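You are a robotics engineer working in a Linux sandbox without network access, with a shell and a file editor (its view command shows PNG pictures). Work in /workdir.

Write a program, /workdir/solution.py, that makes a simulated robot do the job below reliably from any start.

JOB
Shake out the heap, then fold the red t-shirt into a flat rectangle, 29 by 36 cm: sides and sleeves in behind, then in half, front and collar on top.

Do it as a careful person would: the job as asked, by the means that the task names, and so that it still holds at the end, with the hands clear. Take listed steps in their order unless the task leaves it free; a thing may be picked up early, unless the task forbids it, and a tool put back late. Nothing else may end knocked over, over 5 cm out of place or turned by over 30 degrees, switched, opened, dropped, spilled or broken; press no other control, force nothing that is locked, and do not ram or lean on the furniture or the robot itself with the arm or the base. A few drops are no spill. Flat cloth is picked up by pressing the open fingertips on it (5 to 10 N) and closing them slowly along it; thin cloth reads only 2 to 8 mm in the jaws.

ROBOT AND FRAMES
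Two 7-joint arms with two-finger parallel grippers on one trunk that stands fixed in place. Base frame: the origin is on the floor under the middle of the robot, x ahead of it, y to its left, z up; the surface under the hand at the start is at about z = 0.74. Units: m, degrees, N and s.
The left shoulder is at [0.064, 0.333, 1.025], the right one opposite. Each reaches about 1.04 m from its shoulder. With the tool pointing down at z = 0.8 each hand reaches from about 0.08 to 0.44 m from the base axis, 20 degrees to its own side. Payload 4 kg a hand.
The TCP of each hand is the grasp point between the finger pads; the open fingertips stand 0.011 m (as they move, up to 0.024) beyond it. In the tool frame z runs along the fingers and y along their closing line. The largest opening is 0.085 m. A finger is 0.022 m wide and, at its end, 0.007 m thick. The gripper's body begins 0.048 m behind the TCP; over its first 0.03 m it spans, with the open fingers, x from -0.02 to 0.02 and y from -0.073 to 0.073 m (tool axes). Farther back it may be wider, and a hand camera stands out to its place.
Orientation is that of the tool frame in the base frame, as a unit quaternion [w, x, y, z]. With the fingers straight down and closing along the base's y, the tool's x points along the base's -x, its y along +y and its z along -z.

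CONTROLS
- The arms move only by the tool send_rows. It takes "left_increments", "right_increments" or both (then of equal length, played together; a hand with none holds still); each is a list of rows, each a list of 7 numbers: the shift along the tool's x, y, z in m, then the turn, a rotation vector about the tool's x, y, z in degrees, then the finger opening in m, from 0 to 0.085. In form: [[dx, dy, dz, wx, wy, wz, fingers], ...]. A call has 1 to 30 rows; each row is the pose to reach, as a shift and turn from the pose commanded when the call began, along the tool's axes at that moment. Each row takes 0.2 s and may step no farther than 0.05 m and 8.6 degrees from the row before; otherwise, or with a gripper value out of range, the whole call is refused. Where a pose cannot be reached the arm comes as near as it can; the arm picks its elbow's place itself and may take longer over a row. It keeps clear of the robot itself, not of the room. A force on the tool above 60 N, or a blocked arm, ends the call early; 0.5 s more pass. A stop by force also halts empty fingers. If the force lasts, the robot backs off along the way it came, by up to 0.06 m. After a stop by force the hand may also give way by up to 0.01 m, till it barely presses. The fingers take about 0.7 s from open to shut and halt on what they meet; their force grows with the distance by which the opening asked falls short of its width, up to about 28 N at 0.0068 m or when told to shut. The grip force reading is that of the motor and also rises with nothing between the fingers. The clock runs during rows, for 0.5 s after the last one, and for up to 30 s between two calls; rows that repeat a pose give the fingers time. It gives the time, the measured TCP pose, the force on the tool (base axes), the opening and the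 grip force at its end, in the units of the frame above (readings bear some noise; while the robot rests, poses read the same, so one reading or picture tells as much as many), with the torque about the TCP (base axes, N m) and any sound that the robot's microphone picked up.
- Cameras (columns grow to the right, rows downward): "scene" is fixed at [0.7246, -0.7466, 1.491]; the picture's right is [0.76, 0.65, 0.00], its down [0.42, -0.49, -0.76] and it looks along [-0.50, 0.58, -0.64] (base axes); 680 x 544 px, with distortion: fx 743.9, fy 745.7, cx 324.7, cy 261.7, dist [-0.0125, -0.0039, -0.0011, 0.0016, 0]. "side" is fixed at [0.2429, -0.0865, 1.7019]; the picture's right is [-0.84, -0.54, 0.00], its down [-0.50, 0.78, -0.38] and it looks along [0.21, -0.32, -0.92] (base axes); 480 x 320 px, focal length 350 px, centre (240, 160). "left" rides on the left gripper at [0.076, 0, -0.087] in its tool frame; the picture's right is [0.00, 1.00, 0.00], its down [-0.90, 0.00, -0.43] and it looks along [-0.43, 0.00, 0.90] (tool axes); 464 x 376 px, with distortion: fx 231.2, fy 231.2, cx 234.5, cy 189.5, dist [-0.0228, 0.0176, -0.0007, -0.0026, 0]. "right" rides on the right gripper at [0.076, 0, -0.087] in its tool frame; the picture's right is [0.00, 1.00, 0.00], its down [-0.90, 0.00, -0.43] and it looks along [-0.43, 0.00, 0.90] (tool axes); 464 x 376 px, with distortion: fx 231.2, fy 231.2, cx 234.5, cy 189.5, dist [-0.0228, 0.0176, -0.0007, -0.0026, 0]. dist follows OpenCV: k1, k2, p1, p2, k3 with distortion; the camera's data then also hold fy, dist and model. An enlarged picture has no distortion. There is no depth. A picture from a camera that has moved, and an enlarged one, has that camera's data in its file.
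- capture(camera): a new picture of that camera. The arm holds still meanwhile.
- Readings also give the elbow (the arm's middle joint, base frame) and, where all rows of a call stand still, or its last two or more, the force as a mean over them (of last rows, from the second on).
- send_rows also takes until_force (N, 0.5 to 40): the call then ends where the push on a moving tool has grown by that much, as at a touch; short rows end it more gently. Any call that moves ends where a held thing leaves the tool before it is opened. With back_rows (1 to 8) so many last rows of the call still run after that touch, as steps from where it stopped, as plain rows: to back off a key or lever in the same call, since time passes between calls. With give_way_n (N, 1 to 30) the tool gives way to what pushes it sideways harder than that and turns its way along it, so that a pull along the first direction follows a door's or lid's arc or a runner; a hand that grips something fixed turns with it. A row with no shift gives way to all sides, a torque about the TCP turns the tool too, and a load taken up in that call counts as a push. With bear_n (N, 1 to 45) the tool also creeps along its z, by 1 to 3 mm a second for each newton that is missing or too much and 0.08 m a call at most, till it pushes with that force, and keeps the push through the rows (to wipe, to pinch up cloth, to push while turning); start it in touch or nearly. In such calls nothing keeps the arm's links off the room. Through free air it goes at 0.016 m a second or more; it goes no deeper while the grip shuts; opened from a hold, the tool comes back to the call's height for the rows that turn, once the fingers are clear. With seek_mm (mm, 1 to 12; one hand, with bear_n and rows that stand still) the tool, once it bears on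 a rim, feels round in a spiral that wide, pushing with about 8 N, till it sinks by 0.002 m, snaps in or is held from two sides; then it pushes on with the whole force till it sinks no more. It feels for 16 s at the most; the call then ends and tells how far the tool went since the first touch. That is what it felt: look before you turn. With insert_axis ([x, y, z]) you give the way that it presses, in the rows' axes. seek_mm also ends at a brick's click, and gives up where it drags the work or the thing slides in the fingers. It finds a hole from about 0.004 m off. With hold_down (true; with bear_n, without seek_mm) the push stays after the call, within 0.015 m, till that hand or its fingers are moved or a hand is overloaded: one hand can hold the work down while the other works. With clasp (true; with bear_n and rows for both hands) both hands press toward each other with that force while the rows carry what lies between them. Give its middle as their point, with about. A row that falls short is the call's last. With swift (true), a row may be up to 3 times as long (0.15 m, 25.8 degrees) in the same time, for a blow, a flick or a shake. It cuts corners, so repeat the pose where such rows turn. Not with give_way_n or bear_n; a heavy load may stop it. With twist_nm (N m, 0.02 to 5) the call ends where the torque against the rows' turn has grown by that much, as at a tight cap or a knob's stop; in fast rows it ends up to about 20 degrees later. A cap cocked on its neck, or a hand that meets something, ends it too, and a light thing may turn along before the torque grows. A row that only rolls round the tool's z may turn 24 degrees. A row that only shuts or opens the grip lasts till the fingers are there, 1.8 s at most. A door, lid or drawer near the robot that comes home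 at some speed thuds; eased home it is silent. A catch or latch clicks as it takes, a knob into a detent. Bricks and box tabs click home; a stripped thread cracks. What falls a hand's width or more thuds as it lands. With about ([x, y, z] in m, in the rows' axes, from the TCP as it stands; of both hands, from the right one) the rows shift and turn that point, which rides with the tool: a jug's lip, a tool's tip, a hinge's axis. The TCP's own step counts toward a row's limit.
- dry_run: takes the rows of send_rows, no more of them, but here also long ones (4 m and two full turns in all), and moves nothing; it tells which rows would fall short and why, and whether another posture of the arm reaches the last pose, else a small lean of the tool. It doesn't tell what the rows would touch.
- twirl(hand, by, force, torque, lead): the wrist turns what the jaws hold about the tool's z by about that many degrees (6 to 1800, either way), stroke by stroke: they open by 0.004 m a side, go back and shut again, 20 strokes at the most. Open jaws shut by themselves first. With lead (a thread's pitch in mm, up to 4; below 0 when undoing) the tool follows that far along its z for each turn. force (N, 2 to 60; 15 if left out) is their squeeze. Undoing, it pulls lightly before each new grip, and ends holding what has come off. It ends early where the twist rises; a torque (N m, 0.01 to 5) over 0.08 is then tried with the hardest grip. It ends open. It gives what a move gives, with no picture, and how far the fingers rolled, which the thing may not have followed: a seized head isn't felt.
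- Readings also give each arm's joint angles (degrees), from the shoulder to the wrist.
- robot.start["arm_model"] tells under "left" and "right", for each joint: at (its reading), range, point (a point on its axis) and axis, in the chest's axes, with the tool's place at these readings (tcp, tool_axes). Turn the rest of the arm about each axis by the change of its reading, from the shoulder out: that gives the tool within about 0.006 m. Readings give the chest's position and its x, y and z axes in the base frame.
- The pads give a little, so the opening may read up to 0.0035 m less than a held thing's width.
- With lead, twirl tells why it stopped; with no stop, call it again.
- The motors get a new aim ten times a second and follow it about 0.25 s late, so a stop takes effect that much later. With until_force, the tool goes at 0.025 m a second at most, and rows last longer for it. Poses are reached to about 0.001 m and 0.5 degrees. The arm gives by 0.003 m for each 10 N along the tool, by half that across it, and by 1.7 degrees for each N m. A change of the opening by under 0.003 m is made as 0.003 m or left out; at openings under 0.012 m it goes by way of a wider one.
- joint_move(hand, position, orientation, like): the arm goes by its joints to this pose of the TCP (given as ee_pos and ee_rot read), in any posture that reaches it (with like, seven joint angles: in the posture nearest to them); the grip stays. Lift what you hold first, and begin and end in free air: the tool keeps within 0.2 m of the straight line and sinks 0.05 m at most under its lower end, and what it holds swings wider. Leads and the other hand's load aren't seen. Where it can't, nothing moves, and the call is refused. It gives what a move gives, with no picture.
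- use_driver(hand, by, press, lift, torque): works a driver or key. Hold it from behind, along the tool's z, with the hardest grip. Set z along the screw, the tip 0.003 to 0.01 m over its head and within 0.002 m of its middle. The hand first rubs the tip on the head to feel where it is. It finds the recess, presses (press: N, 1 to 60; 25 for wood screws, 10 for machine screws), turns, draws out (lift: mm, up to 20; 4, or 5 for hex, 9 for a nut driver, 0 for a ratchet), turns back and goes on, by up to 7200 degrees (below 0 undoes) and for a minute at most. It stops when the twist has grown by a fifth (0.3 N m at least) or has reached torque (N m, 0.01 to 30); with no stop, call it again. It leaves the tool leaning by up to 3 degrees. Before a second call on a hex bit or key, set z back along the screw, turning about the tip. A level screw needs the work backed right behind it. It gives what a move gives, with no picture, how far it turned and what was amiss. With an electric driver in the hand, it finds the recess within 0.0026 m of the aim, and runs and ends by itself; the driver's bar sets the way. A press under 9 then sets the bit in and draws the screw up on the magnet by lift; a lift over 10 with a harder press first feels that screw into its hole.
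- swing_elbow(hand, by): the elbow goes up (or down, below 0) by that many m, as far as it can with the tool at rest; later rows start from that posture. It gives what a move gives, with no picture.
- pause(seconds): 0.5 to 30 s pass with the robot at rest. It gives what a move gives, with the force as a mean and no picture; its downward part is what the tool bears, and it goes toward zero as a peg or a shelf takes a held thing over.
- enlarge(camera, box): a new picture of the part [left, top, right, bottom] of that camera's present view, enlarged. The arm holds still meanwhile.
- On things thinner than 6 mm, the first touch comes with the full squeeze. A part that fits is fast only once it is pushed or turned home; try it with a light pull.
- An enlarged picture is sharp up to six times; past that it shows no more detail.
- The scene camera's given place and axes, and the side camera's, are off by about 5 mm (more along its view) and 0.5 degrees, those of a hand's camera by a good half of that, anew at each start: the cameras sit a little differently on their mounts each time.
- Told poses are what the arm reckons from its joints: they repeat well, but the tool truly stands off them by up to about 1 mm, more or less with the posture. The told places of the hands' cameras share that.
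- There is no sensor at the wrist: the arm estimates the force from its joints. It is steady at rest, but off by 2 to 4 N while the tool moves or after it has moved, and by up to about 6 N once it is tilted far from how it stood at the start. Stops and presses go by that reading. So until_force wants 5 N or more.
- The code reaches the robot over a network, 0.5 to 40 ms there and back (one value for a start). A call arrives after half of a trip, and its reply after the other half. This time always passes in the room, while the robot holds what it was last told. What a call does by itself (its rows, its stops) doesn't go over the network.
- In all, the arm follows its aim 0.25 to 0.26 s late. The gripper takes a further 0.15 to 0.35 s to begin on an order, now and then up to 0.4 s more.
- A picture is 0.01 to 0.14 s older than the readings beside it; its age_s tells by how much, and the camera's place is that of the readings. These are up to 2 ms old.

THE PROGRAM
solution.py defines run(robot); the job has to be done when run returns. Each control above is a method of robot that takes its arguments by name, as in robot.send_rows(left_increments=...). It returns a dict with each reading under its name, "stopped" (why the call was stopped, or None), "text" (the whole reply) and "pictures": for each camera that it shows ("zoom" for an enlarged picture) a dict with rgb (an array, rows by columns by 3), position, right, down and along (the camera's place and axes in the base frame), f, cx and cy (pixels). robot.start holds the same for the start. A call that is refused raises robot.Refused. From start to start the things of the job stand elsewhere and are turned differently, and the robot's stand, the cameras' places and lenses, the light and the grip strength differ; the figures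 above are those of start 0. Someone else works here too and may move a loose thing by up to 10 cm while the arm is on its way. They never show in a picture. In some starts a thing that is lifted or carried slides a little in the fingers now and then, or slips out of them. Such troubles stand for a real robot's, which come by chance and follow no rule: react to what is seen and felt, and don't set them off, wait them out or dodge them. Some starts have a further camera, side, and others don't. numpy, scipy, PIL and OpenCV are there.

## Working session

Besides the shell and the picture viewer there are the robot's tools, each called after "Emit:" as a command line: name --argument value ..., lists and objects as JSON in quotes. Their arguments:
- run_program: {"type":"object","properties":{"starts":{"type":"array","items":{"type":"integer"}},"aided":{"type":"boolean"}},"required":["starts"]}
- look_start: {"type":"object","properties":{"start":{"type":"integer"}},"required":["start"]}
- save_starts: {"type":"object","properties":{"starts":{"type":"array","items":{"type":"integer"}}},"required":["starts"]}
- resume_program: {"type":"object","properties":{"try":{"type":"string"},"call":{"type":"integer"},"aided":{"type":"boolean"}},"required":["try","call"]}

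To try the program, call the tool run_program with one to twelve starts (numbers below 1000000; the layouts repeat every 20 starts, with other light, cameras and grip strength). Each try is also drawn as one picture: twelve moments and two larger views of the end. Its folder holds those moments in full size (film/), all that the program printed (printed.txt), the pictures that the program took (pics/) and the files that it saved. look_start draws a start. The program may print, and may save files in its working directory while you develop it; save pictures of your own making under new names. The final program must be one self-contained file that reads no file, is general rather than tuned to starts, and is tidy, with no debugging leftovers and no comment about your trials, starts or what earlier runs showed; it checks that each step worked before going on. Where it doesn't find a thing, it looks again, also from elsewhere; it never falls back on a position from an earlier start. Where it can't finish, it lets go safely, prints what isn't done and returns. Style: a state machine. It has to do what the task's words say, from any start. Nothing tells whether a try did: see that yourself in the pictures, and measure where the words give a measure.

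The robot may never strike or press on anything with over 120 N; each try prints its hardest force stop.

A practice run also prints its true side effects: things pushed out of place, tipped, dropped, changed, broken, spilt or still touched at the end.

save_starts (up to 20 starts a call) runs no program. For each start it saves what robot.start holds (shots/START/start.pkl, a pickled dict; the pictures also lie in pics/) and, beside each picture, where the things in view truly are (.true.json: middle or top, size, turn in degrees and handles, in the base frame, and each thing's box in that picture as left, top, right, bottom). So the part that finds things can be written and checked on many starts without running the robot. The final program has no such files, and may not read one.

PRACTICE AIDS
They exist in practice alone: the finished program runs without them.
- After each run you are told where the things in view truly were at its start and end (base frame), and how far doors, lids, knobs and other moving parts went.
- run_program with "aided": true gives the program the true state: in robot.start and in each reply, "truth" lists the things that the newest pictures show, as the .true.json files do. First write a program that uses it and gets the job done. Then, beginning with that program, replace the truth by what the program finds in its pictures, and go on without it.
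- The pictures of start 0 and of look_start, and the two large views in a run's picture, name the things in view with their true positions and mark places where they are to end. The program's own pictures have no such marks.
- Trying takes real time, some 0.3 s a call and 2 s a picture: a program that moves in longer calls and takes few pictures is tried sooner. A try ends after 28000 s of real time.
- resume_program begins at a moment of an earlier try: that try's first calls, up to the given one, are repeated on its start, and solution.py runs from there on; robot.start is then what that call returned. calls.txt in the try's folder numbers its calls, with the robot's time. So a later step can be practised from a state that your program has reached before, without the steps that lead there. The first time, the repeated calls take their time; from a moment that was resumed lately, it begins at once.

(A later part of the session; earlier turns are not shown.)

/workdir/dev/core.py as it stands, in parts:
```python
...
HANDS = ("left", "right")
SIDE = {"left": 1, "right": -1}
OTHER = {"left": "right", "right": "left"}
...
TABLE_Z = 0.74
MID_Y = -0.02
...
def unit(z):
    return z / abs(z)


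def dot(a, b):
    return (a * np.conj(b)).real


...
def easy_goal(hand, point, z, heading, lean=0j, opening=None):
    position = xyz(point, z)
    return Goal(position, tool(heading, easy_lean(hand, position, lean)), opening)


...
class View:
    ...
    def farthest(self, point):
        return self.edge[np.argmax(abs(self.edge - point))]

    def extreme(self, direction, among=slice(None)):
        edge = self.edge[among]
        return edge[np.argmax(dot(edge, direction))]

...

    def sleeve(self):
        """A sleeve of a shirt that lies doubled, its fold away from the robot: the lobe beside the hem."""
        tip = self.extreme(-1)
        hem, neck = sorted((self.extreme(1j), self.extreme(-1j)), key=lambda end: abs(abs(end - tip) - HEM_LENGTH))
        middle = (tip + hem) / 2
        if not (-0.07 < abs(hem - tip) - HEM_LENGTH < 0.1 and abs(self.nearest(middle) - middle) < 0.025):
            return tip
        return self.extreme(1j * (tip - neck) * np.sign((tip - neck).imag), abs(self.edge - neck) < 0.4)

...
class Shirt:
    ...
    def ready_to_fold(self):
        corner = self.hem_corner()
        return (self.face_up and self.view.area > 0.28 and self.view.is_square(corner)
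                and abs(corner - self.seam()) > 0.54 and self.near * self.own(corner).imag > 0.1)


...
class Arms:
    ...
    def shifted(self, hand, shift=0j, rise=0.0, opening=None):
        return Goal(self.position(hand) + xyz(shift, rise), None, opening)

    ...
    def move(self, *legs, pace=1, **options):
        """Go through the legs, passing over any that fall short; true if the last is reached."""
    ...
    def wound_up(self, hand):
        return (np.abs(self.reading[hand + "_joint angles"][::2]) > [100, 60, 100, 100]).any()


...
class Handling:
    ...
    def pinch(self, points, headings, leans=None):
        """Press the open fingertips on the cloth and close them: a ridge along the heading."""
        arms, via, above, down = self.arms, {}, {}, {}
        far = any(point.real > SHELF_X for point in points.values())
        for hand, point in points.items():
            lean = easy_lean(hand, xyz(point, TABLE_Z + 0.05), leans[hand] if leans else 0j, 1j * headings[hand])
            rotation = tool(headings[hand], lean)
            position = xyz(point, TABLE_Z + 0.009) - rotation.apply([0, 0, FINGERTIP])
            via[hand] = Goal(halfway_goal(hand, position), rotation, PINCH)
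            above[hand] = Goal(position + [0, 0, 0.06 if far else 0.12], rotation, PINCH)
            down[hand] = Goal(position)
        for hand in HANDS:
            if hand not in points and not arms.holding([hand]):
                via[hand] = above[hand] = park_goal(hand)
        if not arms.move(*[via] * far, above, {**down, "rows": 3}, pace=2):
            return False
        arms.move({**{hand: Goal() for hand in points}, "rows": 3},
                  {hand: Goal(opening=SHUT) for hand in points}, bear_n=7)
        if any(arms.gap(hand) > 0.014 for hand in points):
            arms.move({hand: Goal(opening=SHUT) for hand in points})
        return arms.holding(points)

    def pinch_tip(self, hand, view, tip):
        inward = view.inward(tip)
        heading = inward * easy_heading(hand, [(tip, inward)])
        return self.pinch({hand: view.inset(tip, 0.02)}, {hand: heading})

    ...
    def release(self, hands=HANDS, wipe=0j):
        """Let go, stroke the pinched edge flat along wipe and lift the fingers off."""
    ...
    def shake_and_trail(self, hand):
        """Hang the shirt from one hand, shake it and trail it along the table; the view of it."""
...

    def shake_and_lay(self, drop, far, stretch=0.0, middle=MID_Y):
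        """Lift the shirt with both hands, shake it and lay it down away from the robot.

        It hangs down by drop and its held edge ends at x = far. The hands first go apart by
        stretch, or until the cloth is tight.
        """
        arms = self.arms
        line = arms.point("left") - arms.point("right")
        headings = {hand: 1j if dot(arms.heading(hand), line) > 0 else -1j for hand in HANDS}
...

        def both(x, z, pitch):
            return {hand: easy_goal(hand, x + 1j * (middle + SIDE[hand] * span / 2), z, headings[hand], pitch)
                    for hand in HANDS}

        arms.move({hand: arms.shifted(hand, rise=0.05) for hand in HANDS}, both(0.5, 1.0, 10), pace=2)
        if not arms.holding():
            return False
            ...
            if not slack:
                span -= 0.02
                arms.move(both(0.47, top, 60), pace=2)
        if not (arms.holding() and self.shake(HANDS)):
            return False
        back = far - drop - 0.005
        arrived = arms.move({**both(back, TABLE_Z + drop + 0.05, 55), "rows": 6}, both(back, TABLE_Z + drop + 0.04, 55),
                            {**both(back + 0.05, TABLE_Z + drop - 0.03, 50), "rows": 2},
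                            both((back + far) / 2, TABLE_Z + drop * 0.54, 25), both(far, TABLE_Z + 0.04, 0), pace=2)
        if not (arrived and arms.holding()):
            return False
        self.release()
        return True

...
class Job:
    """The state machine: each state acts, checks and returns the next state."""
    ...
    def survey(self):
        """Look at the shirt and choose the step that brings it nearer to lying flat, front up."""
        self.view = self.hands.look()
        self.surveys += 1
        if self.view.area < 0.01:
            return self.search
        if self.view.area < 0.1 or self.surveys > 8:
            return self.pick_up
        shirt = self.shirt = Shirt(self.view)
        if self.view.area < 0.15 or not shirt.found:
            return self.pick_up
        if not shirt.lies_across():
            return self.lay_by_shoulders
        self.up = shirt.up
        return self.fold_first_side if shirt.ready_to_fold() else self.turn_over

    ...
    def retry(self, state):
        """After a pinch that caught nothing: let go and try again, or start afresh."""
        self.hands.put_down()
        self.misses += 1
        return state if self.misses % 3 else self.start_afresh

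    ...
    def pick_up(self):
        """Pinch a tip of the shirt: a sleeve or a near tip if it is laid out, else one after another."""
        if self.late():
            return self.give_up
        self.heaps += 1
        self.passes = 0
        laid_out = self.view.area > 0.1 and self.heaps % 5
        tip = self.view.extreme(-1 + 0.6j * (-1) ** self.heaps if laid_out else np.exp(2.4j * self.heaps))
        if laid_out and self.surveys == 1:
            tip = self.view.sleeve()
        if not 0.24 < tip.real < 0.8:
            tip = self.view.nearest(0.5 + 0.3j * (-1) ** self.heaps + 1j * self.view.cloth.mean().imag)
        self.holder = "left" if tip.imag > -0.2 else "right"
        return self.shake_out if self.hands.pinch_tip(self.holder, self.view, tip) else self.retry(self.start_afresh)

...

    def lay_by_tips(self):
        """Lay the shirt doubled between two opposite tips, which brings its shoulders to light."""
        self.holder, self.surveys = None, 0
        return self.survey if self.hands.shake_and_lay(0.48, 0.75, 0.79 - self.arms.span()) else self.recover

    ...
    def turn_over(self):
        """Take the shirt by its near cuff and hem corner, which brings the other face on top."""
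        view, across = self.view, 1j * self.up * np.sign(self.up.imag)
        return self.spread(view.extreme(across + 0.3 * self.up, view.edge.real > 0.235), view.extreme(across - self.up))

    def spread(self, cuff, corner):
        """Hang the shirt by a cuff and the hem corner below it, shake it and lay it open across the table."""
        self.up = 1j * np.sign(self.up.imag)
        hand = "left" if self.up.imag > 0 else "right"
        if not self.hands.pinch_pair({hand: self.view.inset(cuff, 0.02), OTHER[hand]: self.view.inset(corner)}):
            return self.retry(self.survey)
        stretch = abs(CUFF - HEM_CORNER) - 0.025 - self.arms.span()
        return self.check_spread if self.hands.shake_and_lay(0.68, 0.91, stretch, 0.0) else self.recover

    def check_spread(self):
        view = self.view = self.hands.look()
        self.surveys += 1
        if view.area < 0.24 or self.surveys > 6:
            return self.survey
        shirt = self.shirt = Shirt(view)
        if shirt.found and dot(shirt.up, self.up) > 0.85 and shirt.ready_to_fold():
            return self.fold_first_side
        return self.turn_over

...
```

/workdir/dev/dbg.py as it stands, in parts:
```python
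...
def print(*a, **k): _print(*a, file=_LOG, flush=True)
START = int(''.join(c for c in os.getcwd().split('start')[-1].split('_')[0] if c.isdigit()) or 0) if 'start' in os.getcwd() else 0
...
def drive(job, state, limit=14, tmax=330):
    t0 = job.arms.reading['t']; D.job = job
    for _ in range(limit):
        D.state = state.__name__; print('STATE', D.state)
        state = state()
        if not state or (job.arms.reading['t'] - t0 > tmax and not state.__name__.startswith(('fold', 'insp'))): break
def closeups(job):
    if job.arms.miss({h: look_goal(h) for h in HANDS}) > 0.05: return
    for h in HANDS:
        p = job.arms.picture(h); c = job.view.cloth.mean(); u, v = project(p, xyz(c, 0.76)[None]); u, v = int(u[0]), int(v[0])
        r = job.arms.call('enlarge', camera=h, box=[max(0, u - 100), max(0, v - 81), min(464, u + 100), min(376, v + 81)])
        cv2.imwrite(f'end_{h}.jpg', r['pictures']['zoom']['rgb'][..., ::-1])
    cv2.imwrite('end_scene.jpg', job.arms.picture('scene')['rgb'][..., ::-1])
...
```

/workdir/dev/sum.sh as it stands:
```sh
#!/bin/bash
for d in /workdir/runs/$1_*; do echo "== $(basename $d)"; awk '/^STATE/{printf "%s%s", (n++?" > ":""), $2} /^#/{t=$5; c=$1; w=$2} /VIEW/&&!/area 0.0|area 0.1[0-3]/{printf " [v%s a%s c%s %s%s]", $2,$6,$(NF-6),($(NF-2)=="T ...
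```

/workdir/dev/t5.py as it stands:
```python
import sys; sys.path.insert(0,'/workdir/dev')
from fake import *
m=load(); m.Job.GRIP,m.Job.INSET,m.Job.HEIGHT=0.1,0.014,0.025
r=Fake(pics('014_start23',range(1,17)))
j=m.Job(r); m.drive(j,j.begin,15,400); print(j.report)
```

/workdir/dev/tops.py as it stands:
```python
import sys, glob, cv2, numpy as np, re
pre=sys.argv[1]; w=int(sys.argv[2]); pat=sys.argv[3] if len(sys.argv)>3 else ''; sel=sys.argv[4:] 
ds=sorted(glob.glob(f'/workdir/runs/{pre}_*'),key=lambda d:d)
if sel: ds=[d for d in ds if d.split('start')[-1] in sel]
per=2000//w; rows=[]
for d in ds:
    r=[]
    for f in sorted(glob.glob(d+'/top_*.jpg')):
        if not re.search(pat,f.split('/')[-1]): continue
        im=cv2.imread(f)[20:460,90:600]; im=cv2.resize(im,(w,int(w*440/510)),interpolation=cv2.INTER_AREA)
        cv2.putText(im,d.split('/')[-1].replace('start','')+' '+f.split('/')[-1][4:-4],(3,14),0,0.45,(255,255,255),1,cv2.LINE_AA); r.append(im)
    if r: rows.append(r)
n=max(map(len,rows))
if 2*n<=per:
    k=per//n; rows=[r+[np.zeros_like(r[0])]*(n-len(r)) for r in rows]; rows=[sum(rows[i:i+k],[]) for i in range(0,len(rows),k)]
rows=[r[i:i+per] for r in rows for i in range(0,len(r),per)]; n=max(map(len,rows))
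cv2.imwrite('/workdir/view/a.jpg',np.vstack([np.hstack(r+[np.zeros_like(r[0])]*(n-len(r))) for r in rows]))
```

View /workdir/view/a.jpg

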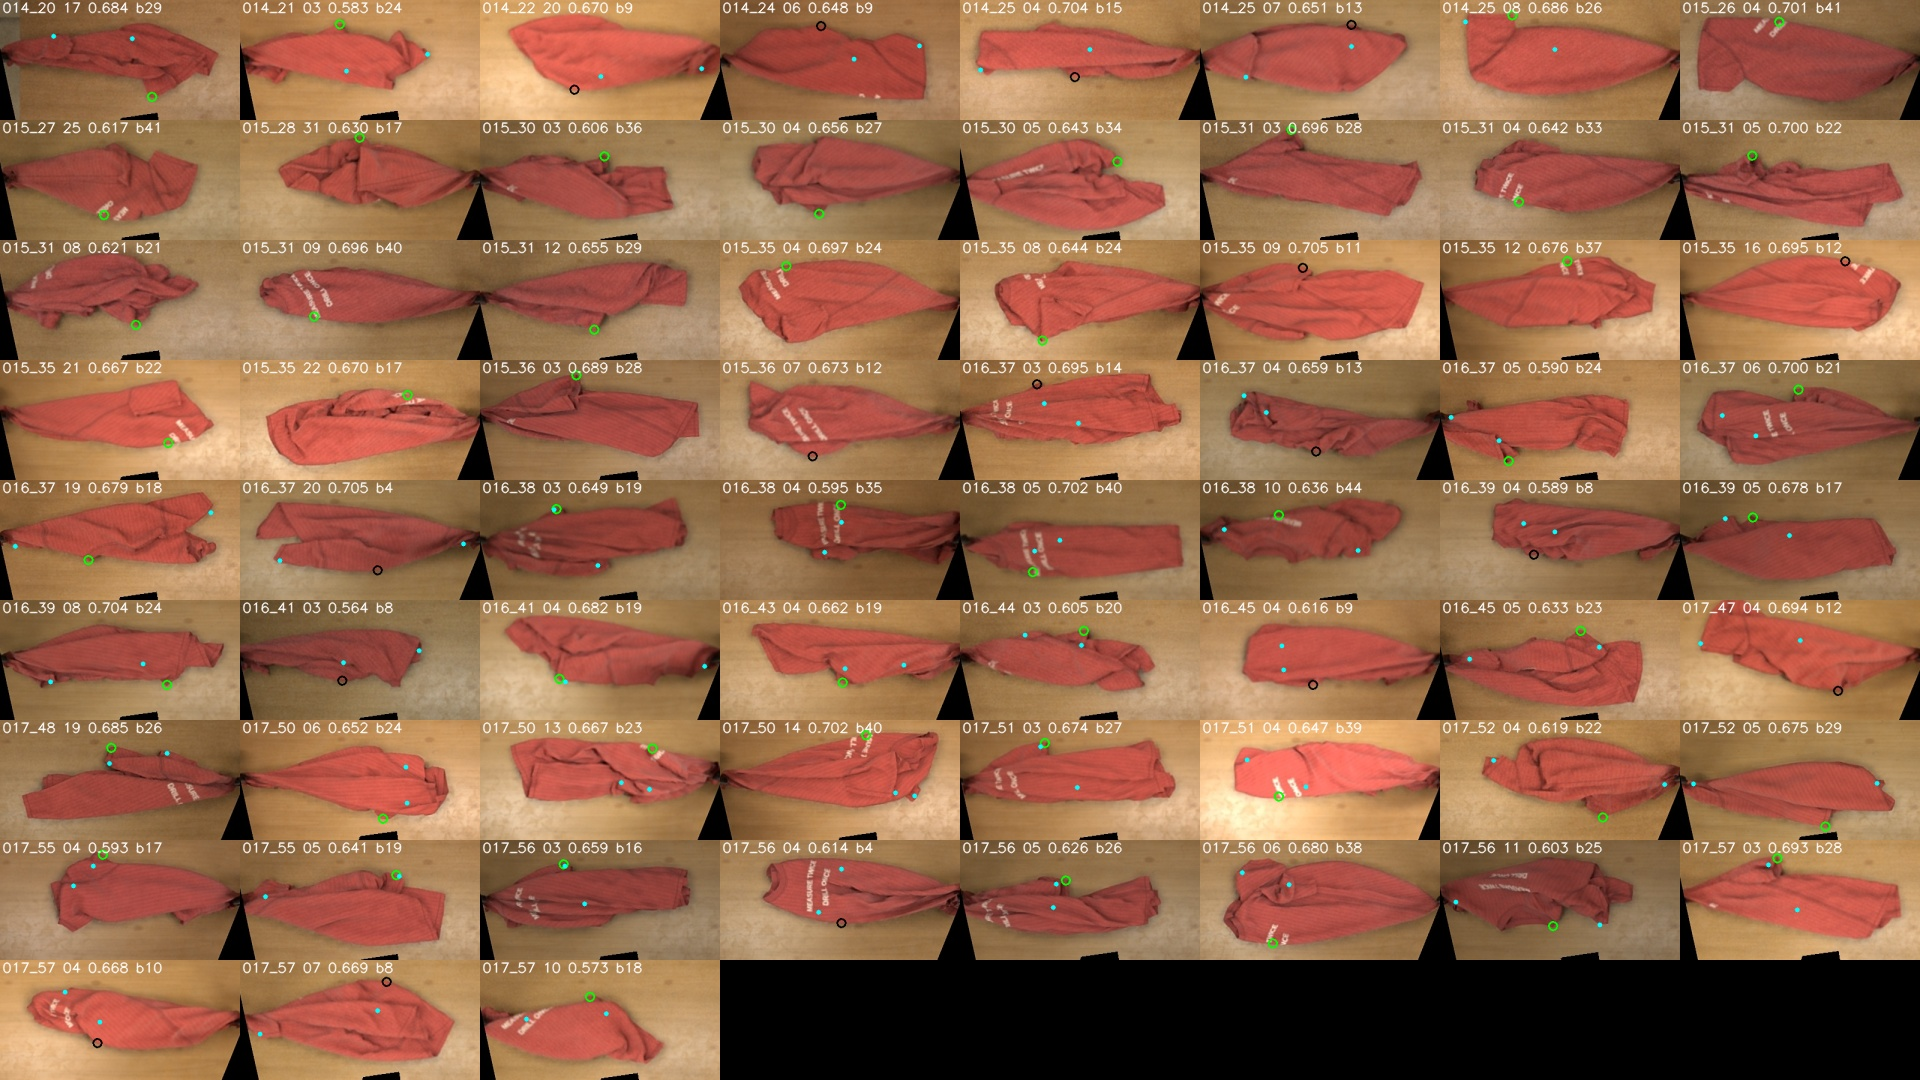

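```bash
cd /workdir; cp dev/core.py dev/core_017.py; python - <<'E'
p='dev/core.py'; s=open(p).read()
def rep(a,b):
    global s
    assert s.count(a)==1,(s.count(a),a); s=s.replace(a,b)
def between(a,b,new):
    global s
    i=s.index(a); j=s.index(b,i); s=s[:i]+new+s[j:]
rep('> [100, 60, 100, 100]','> [65, 60, 100, 100]')
rep('''    def sleeve(self):
''','''    def lobe(self, held):
        """A sleeve or corner that sticks out sideways from a shirt trailed from held, if there is one."""
        before, after = np.roll(self.edge, 12), np.roll(self.edge, -12)
        bulges = ((before - self.edge) / unit(after - before)).imag * (abs(abs(self.edge - held) - 0.33) < 0.09)
        return self.edge[np.argmax(bulges)] if bulges.max() > 0.015 else None

    def sleeve(self):
''')
between('''        self.holder = "left" if tip.imag''','''    def lay_by_tips(self):''','''        return self.take(tip)

    def take(self, tip):
        self.holder = "left" if tip.imag > -0.2 else "right"
        return self.shake_out if self.hands.pinch_tip(self.holder, self.view, tip) else self.retry(self.start_afresh)

    def shake_out(self):
        """Shake the shirt from one hand and pass on to another tip, until two opposite tips are held."""
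        holder, other = self.holder, OTHER[self.holder]
        view = self.view = self.hands.shake_and_trail(holder)
        if view is None or view.area < 0.02:
            return self.recover
        held = self.arms.point(holder)
        tip, lobe = view.farthest(held), view.lobe(held)
        self.passes += 1
        opposite = abs(tip - held) > 0.715 - 0.011 * self.passes or self.passes == 6
        if not opposite and self.passes % 2 and abs(tip - held) > 0.56 and lobe is not None:
            self.hands.release([holder])
            return self.take(lobe)
        if not opposite and self.passes in (2, 3):
            tip = view.extreme(unit(tip - held) * np.exp(0.9j * SIDE[holder]))
        if not self.hands.pinch_tip(other, view, tip):
            return self.retry(self.start_afresh)
        if opposite:
            return self.lay_by_tips
        self.hands.release([holder])
        self.holder = other
        return self.shake_out

''')
rep('''        if self.view.area < 0.1 or self.surveys > 8:
            return self.pick_up
''','''        if self.view.area < 0.1 or self.surveys > 8:
            return self.pick_up
''')
rep("        if laid_out and self.surveys == 1:\n","        if self.surveys == 1 and self.heaps % 5 > 0 and np.ptp(self.view.edge.imag) > 0.65:\n")
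# tilt
rep("def shake_and_lay(self, drop, far, stretch=0.0, middle=MID_Y):","def shake_and_lay(self, drop, far, stretch=0.0, middle=MID_Y, tilt=0.0):")
rep('''        def both(x, z, pitch):
            return {hand: easy_goal(hand, x + 1j * (middle + SIDE[hand] * span / 2), z, headings[hand], pitch)
                    for hand in HANDS}

        arms.move({hand: arms.shifted(hand, rise=0.05) for hand in HANDS}, both(0.5, 1.0, 10), pace=2)
''','''        def both(x, z, pitch, laid=0.0):
            goals = {}
            for hand in HANDS:
                lower = span * max(0, -SIDE[hand] * np.sin(tilt))
                point = x - laid * lower + 1j * (middle + SIDE[hand] * span * np.cos(tilt) / 2)
                goals[hand] = easy_goal(hand, point, z - (1 - laid) * lower, headings[hand], pitch)
            return goals

        arms.move({hand: arms.shifted(hand, rise=0.05) for hand in HANDS}, both(0.5, 1.0, 10), pace=2)
''')
rep("both((back + far) / 2, TABLE_Z + drop * 0.54, 25), both(far, TABLE_Z + 0.04, 0), pace=2)","both((back + far) / 2, TABLE_Z + drop * 0.54, 25), both(far, TABLE_Z + 0.04, 0, 1), pace=2)")
rep('''        return self.spread(view.extreme(across + 0.3 * self.up, view.edge.real > 0.235), view.extreme(across - self.up))
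''','''        cuff = view.extreme(across + 0.3 * self.up, view.edge.real > 0.235)
        return self.spread(cuff, view.extreme(across - self.up, dot(cuff - view.edge, self.up) > 0.25))
''')
rep("self.hands.shake_and_lay(0.68, 0.91, stretch, 0.0) else","self.hands.shake_and_lay(0.69, 0.92, stretch, 0.0, self.TILT() * self.up.imag) else")
rep('''        if shirt.found and dot(shirt.up, self.up) > 0.85 and shirt.ready_to_fold():
''','''        if shirt.found and dot(shirt.up, self.up) > 0.85 and shirt.ready_to_fold() and self.arms.reading['t'] > 215:
''')
rep("if view.area < 0.24 or self.surveys > 6:","if view.area < 0.24 or self.surveys > 8:")
open(p,'w').write(s)
E
cat > dev/x1.py <<'E'
def tilt(self):
    a = (6, 10, 14)[START % 3]; print('   TILT', a); return np.radians(a)
Job.TILT = tilt
def run(robot):
    job = Job(robot)
    drive(job, job.begin, 80, 270); print(job.report); closeups(job)
E
cat dev/core.py dev/dbg.py dev/x1.py > solution.py; cd /tmp/w; python /workdir/dev/t5.py 2>&1 | grep -E "STATE|Error|Traceback|line|shirt|REFUSED" | tr '\n' ' ' | cut -c1-900; python /workdir/dev/t5.py 2>&1 | grep -A7 TILT | cut -c1-200
```

```text
STATE begin STATE survey STATE pick_up STATE shake_out STATE shake_out STATE lay_by_tips STATE survey STATE pick_up STATE shake_out STATE lay_by_tips STATE survey STATE lay_by_shoulders STATE lay_by_side STATE check_spread STATE survey Not done: the shirt could not be spread and folded. 
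   TILT 6
#62 shake_and_lay/se9 2.3s r0 t98.5 |l [0.5   0.212 0.955] F[0,0,0] o4.0 q[0,-5,-25,55,12,104,-22] |r [ 0.5   -0.212  1.   ] F[0,0,0] o4.0 q[0,-5,-25,55,12,104,-22]
#63 shake_and_lay/se7 1.9s r0 t100.4 |l [0.47  0.212 1.505] F[0,0,0] o4.0 q[0,-5,-25,55,12,104,-22] |r [ 0.47  -0.212  1.55 ] F[0,0,0] o4.0 q[0,-5,-25,55,12,104,-22]
#64 shake_and_lay/se1 0.7s r0 t101.1 |l [0.47  0.24  1.505] F[0,0,0] o4.0 q[0,-5,-25,55,12,104,-22] |r [ 0.47 -0.24  1.55] F[0,0,0] o4.0 q[0,-5,-25,55,12,104,-22]
#65 shake/se6 1.7s r0 t102.8 |l [0.47  0.24  1.505] F[0,0,0] o4.0 q[0,-5,-25,55,12,104,-22] |r [ 0.47 -0.24  1.55] F[0,0,0] o4.0 q[0,-5,-25,55,12,104,-22]
#66 shake_and_lay/se20 4.5s r0 t107.3 |l [0.87  0.239 0.78 ] F[0,0,0] o4.0 q[0,-5,-25,55,12,104,-22] |r [ 0.92  -0.239  0.78 ] F[0,0,0] o4.0 q[0,-5,-25,55,12,104,-22]
#67 release/se1 0.7s r0 t108.0 |l [0.87  0.239 0.78 ] F[0,0,0] o35.0 q[0,-5,-25,55,12,104,-22] |r [ 0.92  -0.239  0.78 ] F[0,0,0] o35.0 q[0,-5,-25,55,12,104,-22]
#68 release/se4 1.3s r0 t109.3 |l [0.87  0.239 0.84 ] F[0,0,0] o35.0 q[0,-5,-25,55,12,104,-22] |r [ 0.92  -0.239  0.84 ] F[0,0,0] o35.0 q[0,-5,-25,55,12,104,-22]
```

```bash
cd /workdir; python - <<'E'
p='dev/core.py'; s=open(p).read()
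a='''        arms, via, above, down = self.arms, {}, {}, {}
'''
assert s.count(a)==1
s=s.replace(a,a+'''        if len(points) == 2 and abs(points["left"] - points["right"]) < 0.18:
            return False
''')
open(p,'w').write(s)
E
cat dev/core.py dev/dbg.py dev/x1.py > solution.py; python -m py_compile solution.py
```

```text
(no output)
```

Emit:
run_program --starts '[62,63,64,66,67,68,69,70,71,72,76,77]' --aided true

```text
start 62: the program ran to its end; ended at 287 s after 107 calls; force stops 0; side effects: none; picture: runs/018_start62/film.png
truly, at the start (base frame, m): red work t-shirt middle [0.445, -0.15, 0.782], its own corners (two of the hem, then the upper outer ends) [[0.333, -0.159, 0.743], [0.462, -0.127, 0.741], [0.352, -0.273, 0.741], [0.373, -0.088, 0.741]], the middle of its top edge [0.571, -0.181, 0.743], 13% lying open
truly, at the end (base frame, m): red work t-shirt middle [0.625, 0.077, 0.748], its own corners (two of the hem, then the upper outer ends) [[0.4, -0.236, 0.742], [0.809, -0.242, 0.746], [0.911, 0.225, 0.743], [0.309, 0.194, 0.747]], the middle of its top edge [0.609, 0.243, 0.742], 74% lying open

start 63: the program ran to its end; ended at 282 s after 107 calls; force stops 0; side effects: none; picture: runs/018_start63/film.png
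truly, at the start (base frame, m): red work t-shirt middle [0.454, -0.166, 0.79], its own corners (two of the hem, then the upper outer ends) [[0.363, -0.124, 0.742], [0.395, -0.145, 0.742], [0.36, -0.253, 0.76], [0.372, -0.211, 0.743]], the middle of its top edge [0.511, -0.164, 0.829], 11% lying open
truly, at the end (base frame, m): red work t-shirt middle [0.643, 0.039, 0.746], its own corners (two of the hem, then the upper outer ends) [[0.533, -0.287, 0.742], [0.908, -0.268, 0.745], [0.943, 0.256, 0.761], [0.278, 0.143, 0.741]], the middle of its top edge [0.607, 0.304, 0.744], 88% lying open

start 64: the program ran to its end; ended at 280 s after 102 calls; force stops 0; side effects: none; picture: runs/018_start64/film.png
truly, at the start (base frame, m): red work t-shirt middle [0.465, -0.19, 0.782], its own corners (two of the hem, then the upper outer ends) [[0.577, -0.181, 0.743], [0.448, -0.213, 0.741], [0.558, -0.066, 0.741], [0.537, -0.252, 0.741]], the middle of its top edge [0.34, -0.159, 0.743], 13% lying open
truly, at the end (base frame, m): red work t-shirt middle [0.62, 0.069, 0.747], its own corners (two of the hem, then the upper outer ends) [[0.424, -0.269, 0.742], [0.828, -0.259, 0.745], [0.919, 0.259, 0.76], [0.296, 0.167, 0.741]], the middle of its top edge [0.614, 0.304, 0.742], 83% lying open

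start 66: the program ran to its end; ended at 284 s after 106 calls; force stops 0; side effects: none; picture: runs/018_start66/film.png
truly, at the start (base frame, m): red work t-shirt middle [0.445, -0.15, 0.782], its own corners (two of the hem, then the upper outer ends) [[0.333, -0.159, 0.743], [0.462, -0.127, 0.741], [0.352, -0.274, 0.741], [0.373, -0.088, 0.741]], the middle of its top edge [0.57, -0.181, 0.743], 13% lying open
truly, at the end (base frame, m): red work t-shirt middle [0.652, 0.043, 0.746], its own corners (two of the hem, then the upper outer ends) [[0.53, -0.301, 0.742], [0.884, -0.261, 0.749], [0.925, 0.259, 0.763], [0.292, 0.148, 0.749]], the middle of its top edge [0.617, 0.323, 0.742], 87% lying open

start 67: the program ran to its end; ended at 306 s after 116 calls; force stops 0; side effects: none; picture: runs/018_start67/film.png
truly, at the start (base frame, m): red work t-shirt middle [0.445, -0.15, 0.782], its own corners (two of the hem, then the upper outer ends) [[0.333, -0.159, 0.743], [0.462, -0.127, 0.741], [0.352, -0.274, 0.741], [0.373, -0.088, 0.741]], the middle of its top edge [0.57, -0.181, 0.743], 13% lying open
truly, at the end (base frame, m): red work t-shirt middle [0.6, -0.166, 0.753], its own corners (two of the hem, then the upper outer ends) [[0.667, -0.304, 0.747], [0.53, -0.279, 0.749], [0.603, -0.213, 0.751], [0.539, -0.232, 0.761]], the middle of its top edge [0.613, -0.347, 0.742], 28% lying open

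start 68: the program ran to its end; ended at 301 s after 115 calls; force stops 0; side effects: none; picture: runs/018_start68/film.png
truly, at the start (base frame, m): red work t-shirt middle [0.445, -0.15, 0.782], its own corners (two of the hem, then the upper outer ends) [[0.333, -0.159, 0.743], [0.462, -0.127, 0.741], [0.352, -0.273, 0.741], [0.373, -0.088, 0.741]], the middle of its top edge [0.571, -0.181, 0.743], 13% lying open
truly, at the end (base frame, m): red work t-shirt middle [0.558, 0.045, 0.746], its own corners (two of the hem, then the upper outer ends) [[0.657, -0.309, 0.749], [0.396, -0.303, 0.742], [0.264, 0.23, 0.744], [0.524, 0.233, 0.746]], the middle of its top edge [0.627, 0.325, 0.742], 70% lying open

start 69: the program ran to its end; ended at 295 s after 118 calls; force stops 0; side effects: none; picture: runs/018_start69/film.png
truly, at the start (base frame, m): red work t-shirt middle [0.445, -0.15, 0.782], its own corners (two of the hem, then the upper outer ends) [[0.333, -0.159, 0.743], [0.462, -0.127, 0.741], [0.352, -0.273, 0.741], [0.373, -0.088, 0.741]], the middle of its top edge [0.571, -0.181, 0.743], 13% lying open
truly, at the end (base frame, m): red work t-shirt middle [0.609, -0.202, 0.752], its own corners (two of the hem, then the upper outer ends) [[0.68, -0.321, 0.746], [0.532, -0.31, 0.749], [0.63, -0.247, 0.745], [0.556, -0.281, 0.756]], the middle of its top edge [0.634, -0.396, 0.742], 31% lying open

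start 70: the program ran to its end; ended at 287 s after 106 calls; force stops 0; side effects: none; picture: runs/018_start70/film.png
truly, at the start (base frame, m): red work t-shirt middle [0.465, -0.19, 0.782], its own corners (two of the hem, then the upper outer ends) [[0.577, -0.181, 0.743], [0.448, -0.213, 0.741], [0.558, -0.066, 0.741], [0.537, -0.252, 0.741]], the middle of its top edge [0.34, -0.159, 0.743], 13% lying open
truly, at the end (base frame, m): red work t-shirt middle [0.638, -0.059, 0.747], its own corners (two of the hem, then the upper outer ends) [[0.823, 0.275, 0.745], [0.505, 0.25, 0.742], [0.289, -0.137, 0.749], [0.938, -0.254, 0.761]], the middle of its top edge [0.611, -0.287, 0.741], 78% lying open

start 71: the program ran to its end; ended at 277 s after 105 calls; force stops 0; side effects: none; picture: runs/018_start71/film.png
truly, at the start (base frame, m): red work t-shirt middle [0.465, -0.189, 0.782], its own corners (two of the hem, then the upper outer ends) [[0.577, -0.18, 0.743], [0.448, -0.212, 0.741], [0.558, -0.066, 0.741], [0.537, -0.252, 0.741]], the middle of its top edge [0.34, -0.158, 0.743], 13% lying open
truly, at the end (base frame, m): red work t-shirt middle [0.681, 0.084, 0.748], its own corners (two of the hem, then the upper outer ends) [[0.427, -0.215, 0.742], [0.819, -0.242, 0.75], [0.956, 0.222, 0.764], [0.35, 0.204, 0.756]], the middle of its top edge [0.651, 0.3, 0.742], 74% lying open

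start 72: the program ran to its end; ended at 303 s after 117 calls; force stops 0; side effects: none; picture: runs/018_start72/film.png
truly, at the start (base frame, m): red work t-shirt middle [0.445, -0.15, 0.782], its own corners (two of the hem, then the upper outer ends) [[0.333, -0.159, 0.743], [0.462, -0.127, 0.741], [0.352, -0.273, 0.741], [0.373, -0.088, 0.741]], the middle of its top edge [0.571, -0.181, 0.743], 13% lying open
truly, at the end (base frame, m): red work t-shirt middle [0.602, -0.189, 0.753], its own corners (two of the hem, then the upper outer ends) [[0.667, -0.319, 0.747], [0.533, -0.29, 0.749], [0.629, -0.217, 0.745], [0.564, -0.263, 0.762]], the middle of its top edge [0.589, -0.365, 0.742], 28% lying open

start 76: the program ran to its end; ended at 322 s after 130 calls; force stops 0; side effects: none; picture: runs/018_start76/film.png
truly, at the start (base frame, m): red work t-shirt middle [0.465, -0.189, 0.782], its own corners (two of the hem, then the upper outer ends) [[0.577, -0.18, 0.743], [0.448, -0.212, 0.741], [0.558, -0.066, 0.741], [0.537, -0.252, 0.741]], the middle of its top edge [0.34, -0.158, 0.743], 13% lying open
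truly, at the end (base frame, m): red work t-shirt middle [0.6, 0.217, 0.752], its own corners (two of the hem, then the upper outer ends) [[0.456, 0.313, 0.745], [0.66, 0.304, 0.746], [0.54, 0.311, 0.752], [0.617, 0.26, 0.745]], the middle of its top edge [0.605, 0.403, 0.742], 31% lying open

start 77: the program ran to its end; ended at 304 s after 110 calls; force stops 0; side effects: none; picture: runs/018_start77/film.png
truly, at the start (base frame, m): red work t-shirt middle [0.465, -0.19, 0.782], its own corners (two of the hem, then the upper outer ends) [[0.577, -0.181, 0.743], [0.448, -0.213, 0.741], [0.558, -0.066, 0.741], [0.537, -0.252, 0.741]], the middle of its top edge [0.34, -0.159, 0.743], 13% lying open
truly, at the end (base frame, m): red work t-shirt middle [0.668, -0.063, 0.746], its own corners (two of the hem, then the upper outer ends) [[0.828, 0.25, 0.754], [0.458, 0.301, 0.742], [0.316, -0.218, 0.741], [0.919, -0.261, 0.759]], the middle of its top edge [0.649, -0.248, 0.742], 84% lying open
```

```bash
cd /workdir; bash dev/sum.sh 018 | sed 's/check_spread/CS/g; s/turn_over/TO/g; s/begin > sv > pick_up > //; s/ > / /g; s/\[v[0-9]* /[/g'; python dev/tops.py 018 198 '(0[4-9]|[12].)_(lay|check|fold|insp)'
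```

```text
== 018_start62
rope rope tips sv [a0.215 c0.29 ] shoulders side [a0.266 c1.13 F] CS [a0.251 c1.30 ] TO CS [a0.272 c0.73 H] TO CS [a0.278 c1.15 FH] TO CS [a0.279 c0.81 H] TO t287.2
== 018_start63
rope rope tips sv [a0.212 c0.32 ] shoulders side [a0.269 c1.09 F] CS [a0.272 c1.18 FH] TO CS [a0.310 c0.73 H] TO CS [a0.302 c0.90 FH] fold_first_side fold_second_side [a0.238 c0.58 H] sv [a0.238 c0.59 H] TO t281.8
== 018_start64
rope rope tips sv [a0.210 c0.41 ] shoulders side [a0.265 c1.08 F] CS [a0.267 c0.83 F] TO CS [a0.306 c0.80 H] TO CS [a0.300 c1.09 F] TO CS [a0.304 c0.72 H] TO t280.4
== 018_start66
rope rope tips sv [a0.233 c0.39 ] shoulders side [a0.282 c1.22 FH] CS [a0.320 c0.62 FH] TO CS [a0.312 c0.70 H] TO CS [a0.303 c0.59 FH] fold_first_side fold_second_side [a0.238 c0.61 H] sv [a0.238 c0.61 H] TO t284.2
== 018_start67
rope rope tips sv [a0.209 c0.91 ] shoulders side [a0.267 c1.13 F] CS [a0.290 c0.28 FH] TO CS [a0.305 c0.97 ] TO CS [a0.302 c0.95 FH] fold_first_side fold_second_side [a0.249 c0.78 H] fold_in_half [a0.174 c1.15 ] inspect t306.0
== 018_start68
rope rope tips sv [a0.153 c0.79 ] pick_up rope tips sv [a0.170 c0.95 ] pick_up rope tips sv [a0.210 c0.62 ] shoulders side [a0.281 c0.97 F] CS [a0.302 c0.98 FH] fold_first_side fold_second_side [a0.239 c0.57 H] t301.0
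== 018_start69
rope rope tips sv [a0.217 c0.42 ] shoulders side [a0.272 c1.10 F] CS [a0.312 c0.62 FH] TO CS [a0.301 c0.97 ] TO CS [a0.311 c0.34 FH] fold_first_side fold_second_side [a0.252 c0.59 H] fold_in_half [a0.181 c1.08 ] inspect t294.5
== 018_start70
rope rope tips sv [a0.225 c0.22 F] shoulders side [a0.266 c1.03 ] CS [a0.265 c1.08 FH] TO CS [a0.314 c0.50 H] TO CS [a0.290 c0.96 F] TO CS [a0.284 c0.50 ] TO t287.0
== 018_start71
rope rope tips !SLIP(#22 shake_and_lay/se5 (left) recover rope tips !short(#36 shake_and_lay/se17) !short(#37 shake_and_lay/se10) sv pick_up rope rope tips sv [a0.196 c0.51 ] shoulders side [a0.265 c1.19 F] CS [a0.256 c0.56 F] t276.1
== 018_start72
rope rope tips sv [a0.218 c0.33 ] shoulders side [a0.288 c0.99 F] CS [a0.276 c0.93 FH] TO CS [a0.290 c0.99 H] TO CS [a0.301 c0.85 FH] fold_first_side fold_second_side [a0.261 c0.48 H] fold_in_half [a0.179 c1.22 ] inspect t303.1
== 018_start76
start_afresh sv pick_up rope rope tips sv [a0.198 c0.39 F] shoulders side [a0.272 c1.09 ] CS [a0.254 c0.94 F] TO CS [a0.304 c0.93 H] TO CS [a0.302 c0.92 FH] fold_first_side fold_second_side [a0.252 c0.55 H] fold_in_half [a0.176 c1.12 ] inspect t321.5
== 018_start77
rope tips !SLIP(#16 shake_and_lay/se4 (left) recover rope rope rope rope rope tips sv [a0.200 c1.46 ] pick_up rope tips sv [a0.221 c0.39 F] shoulders side [a0.256 c1.15 ] t304.4
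```

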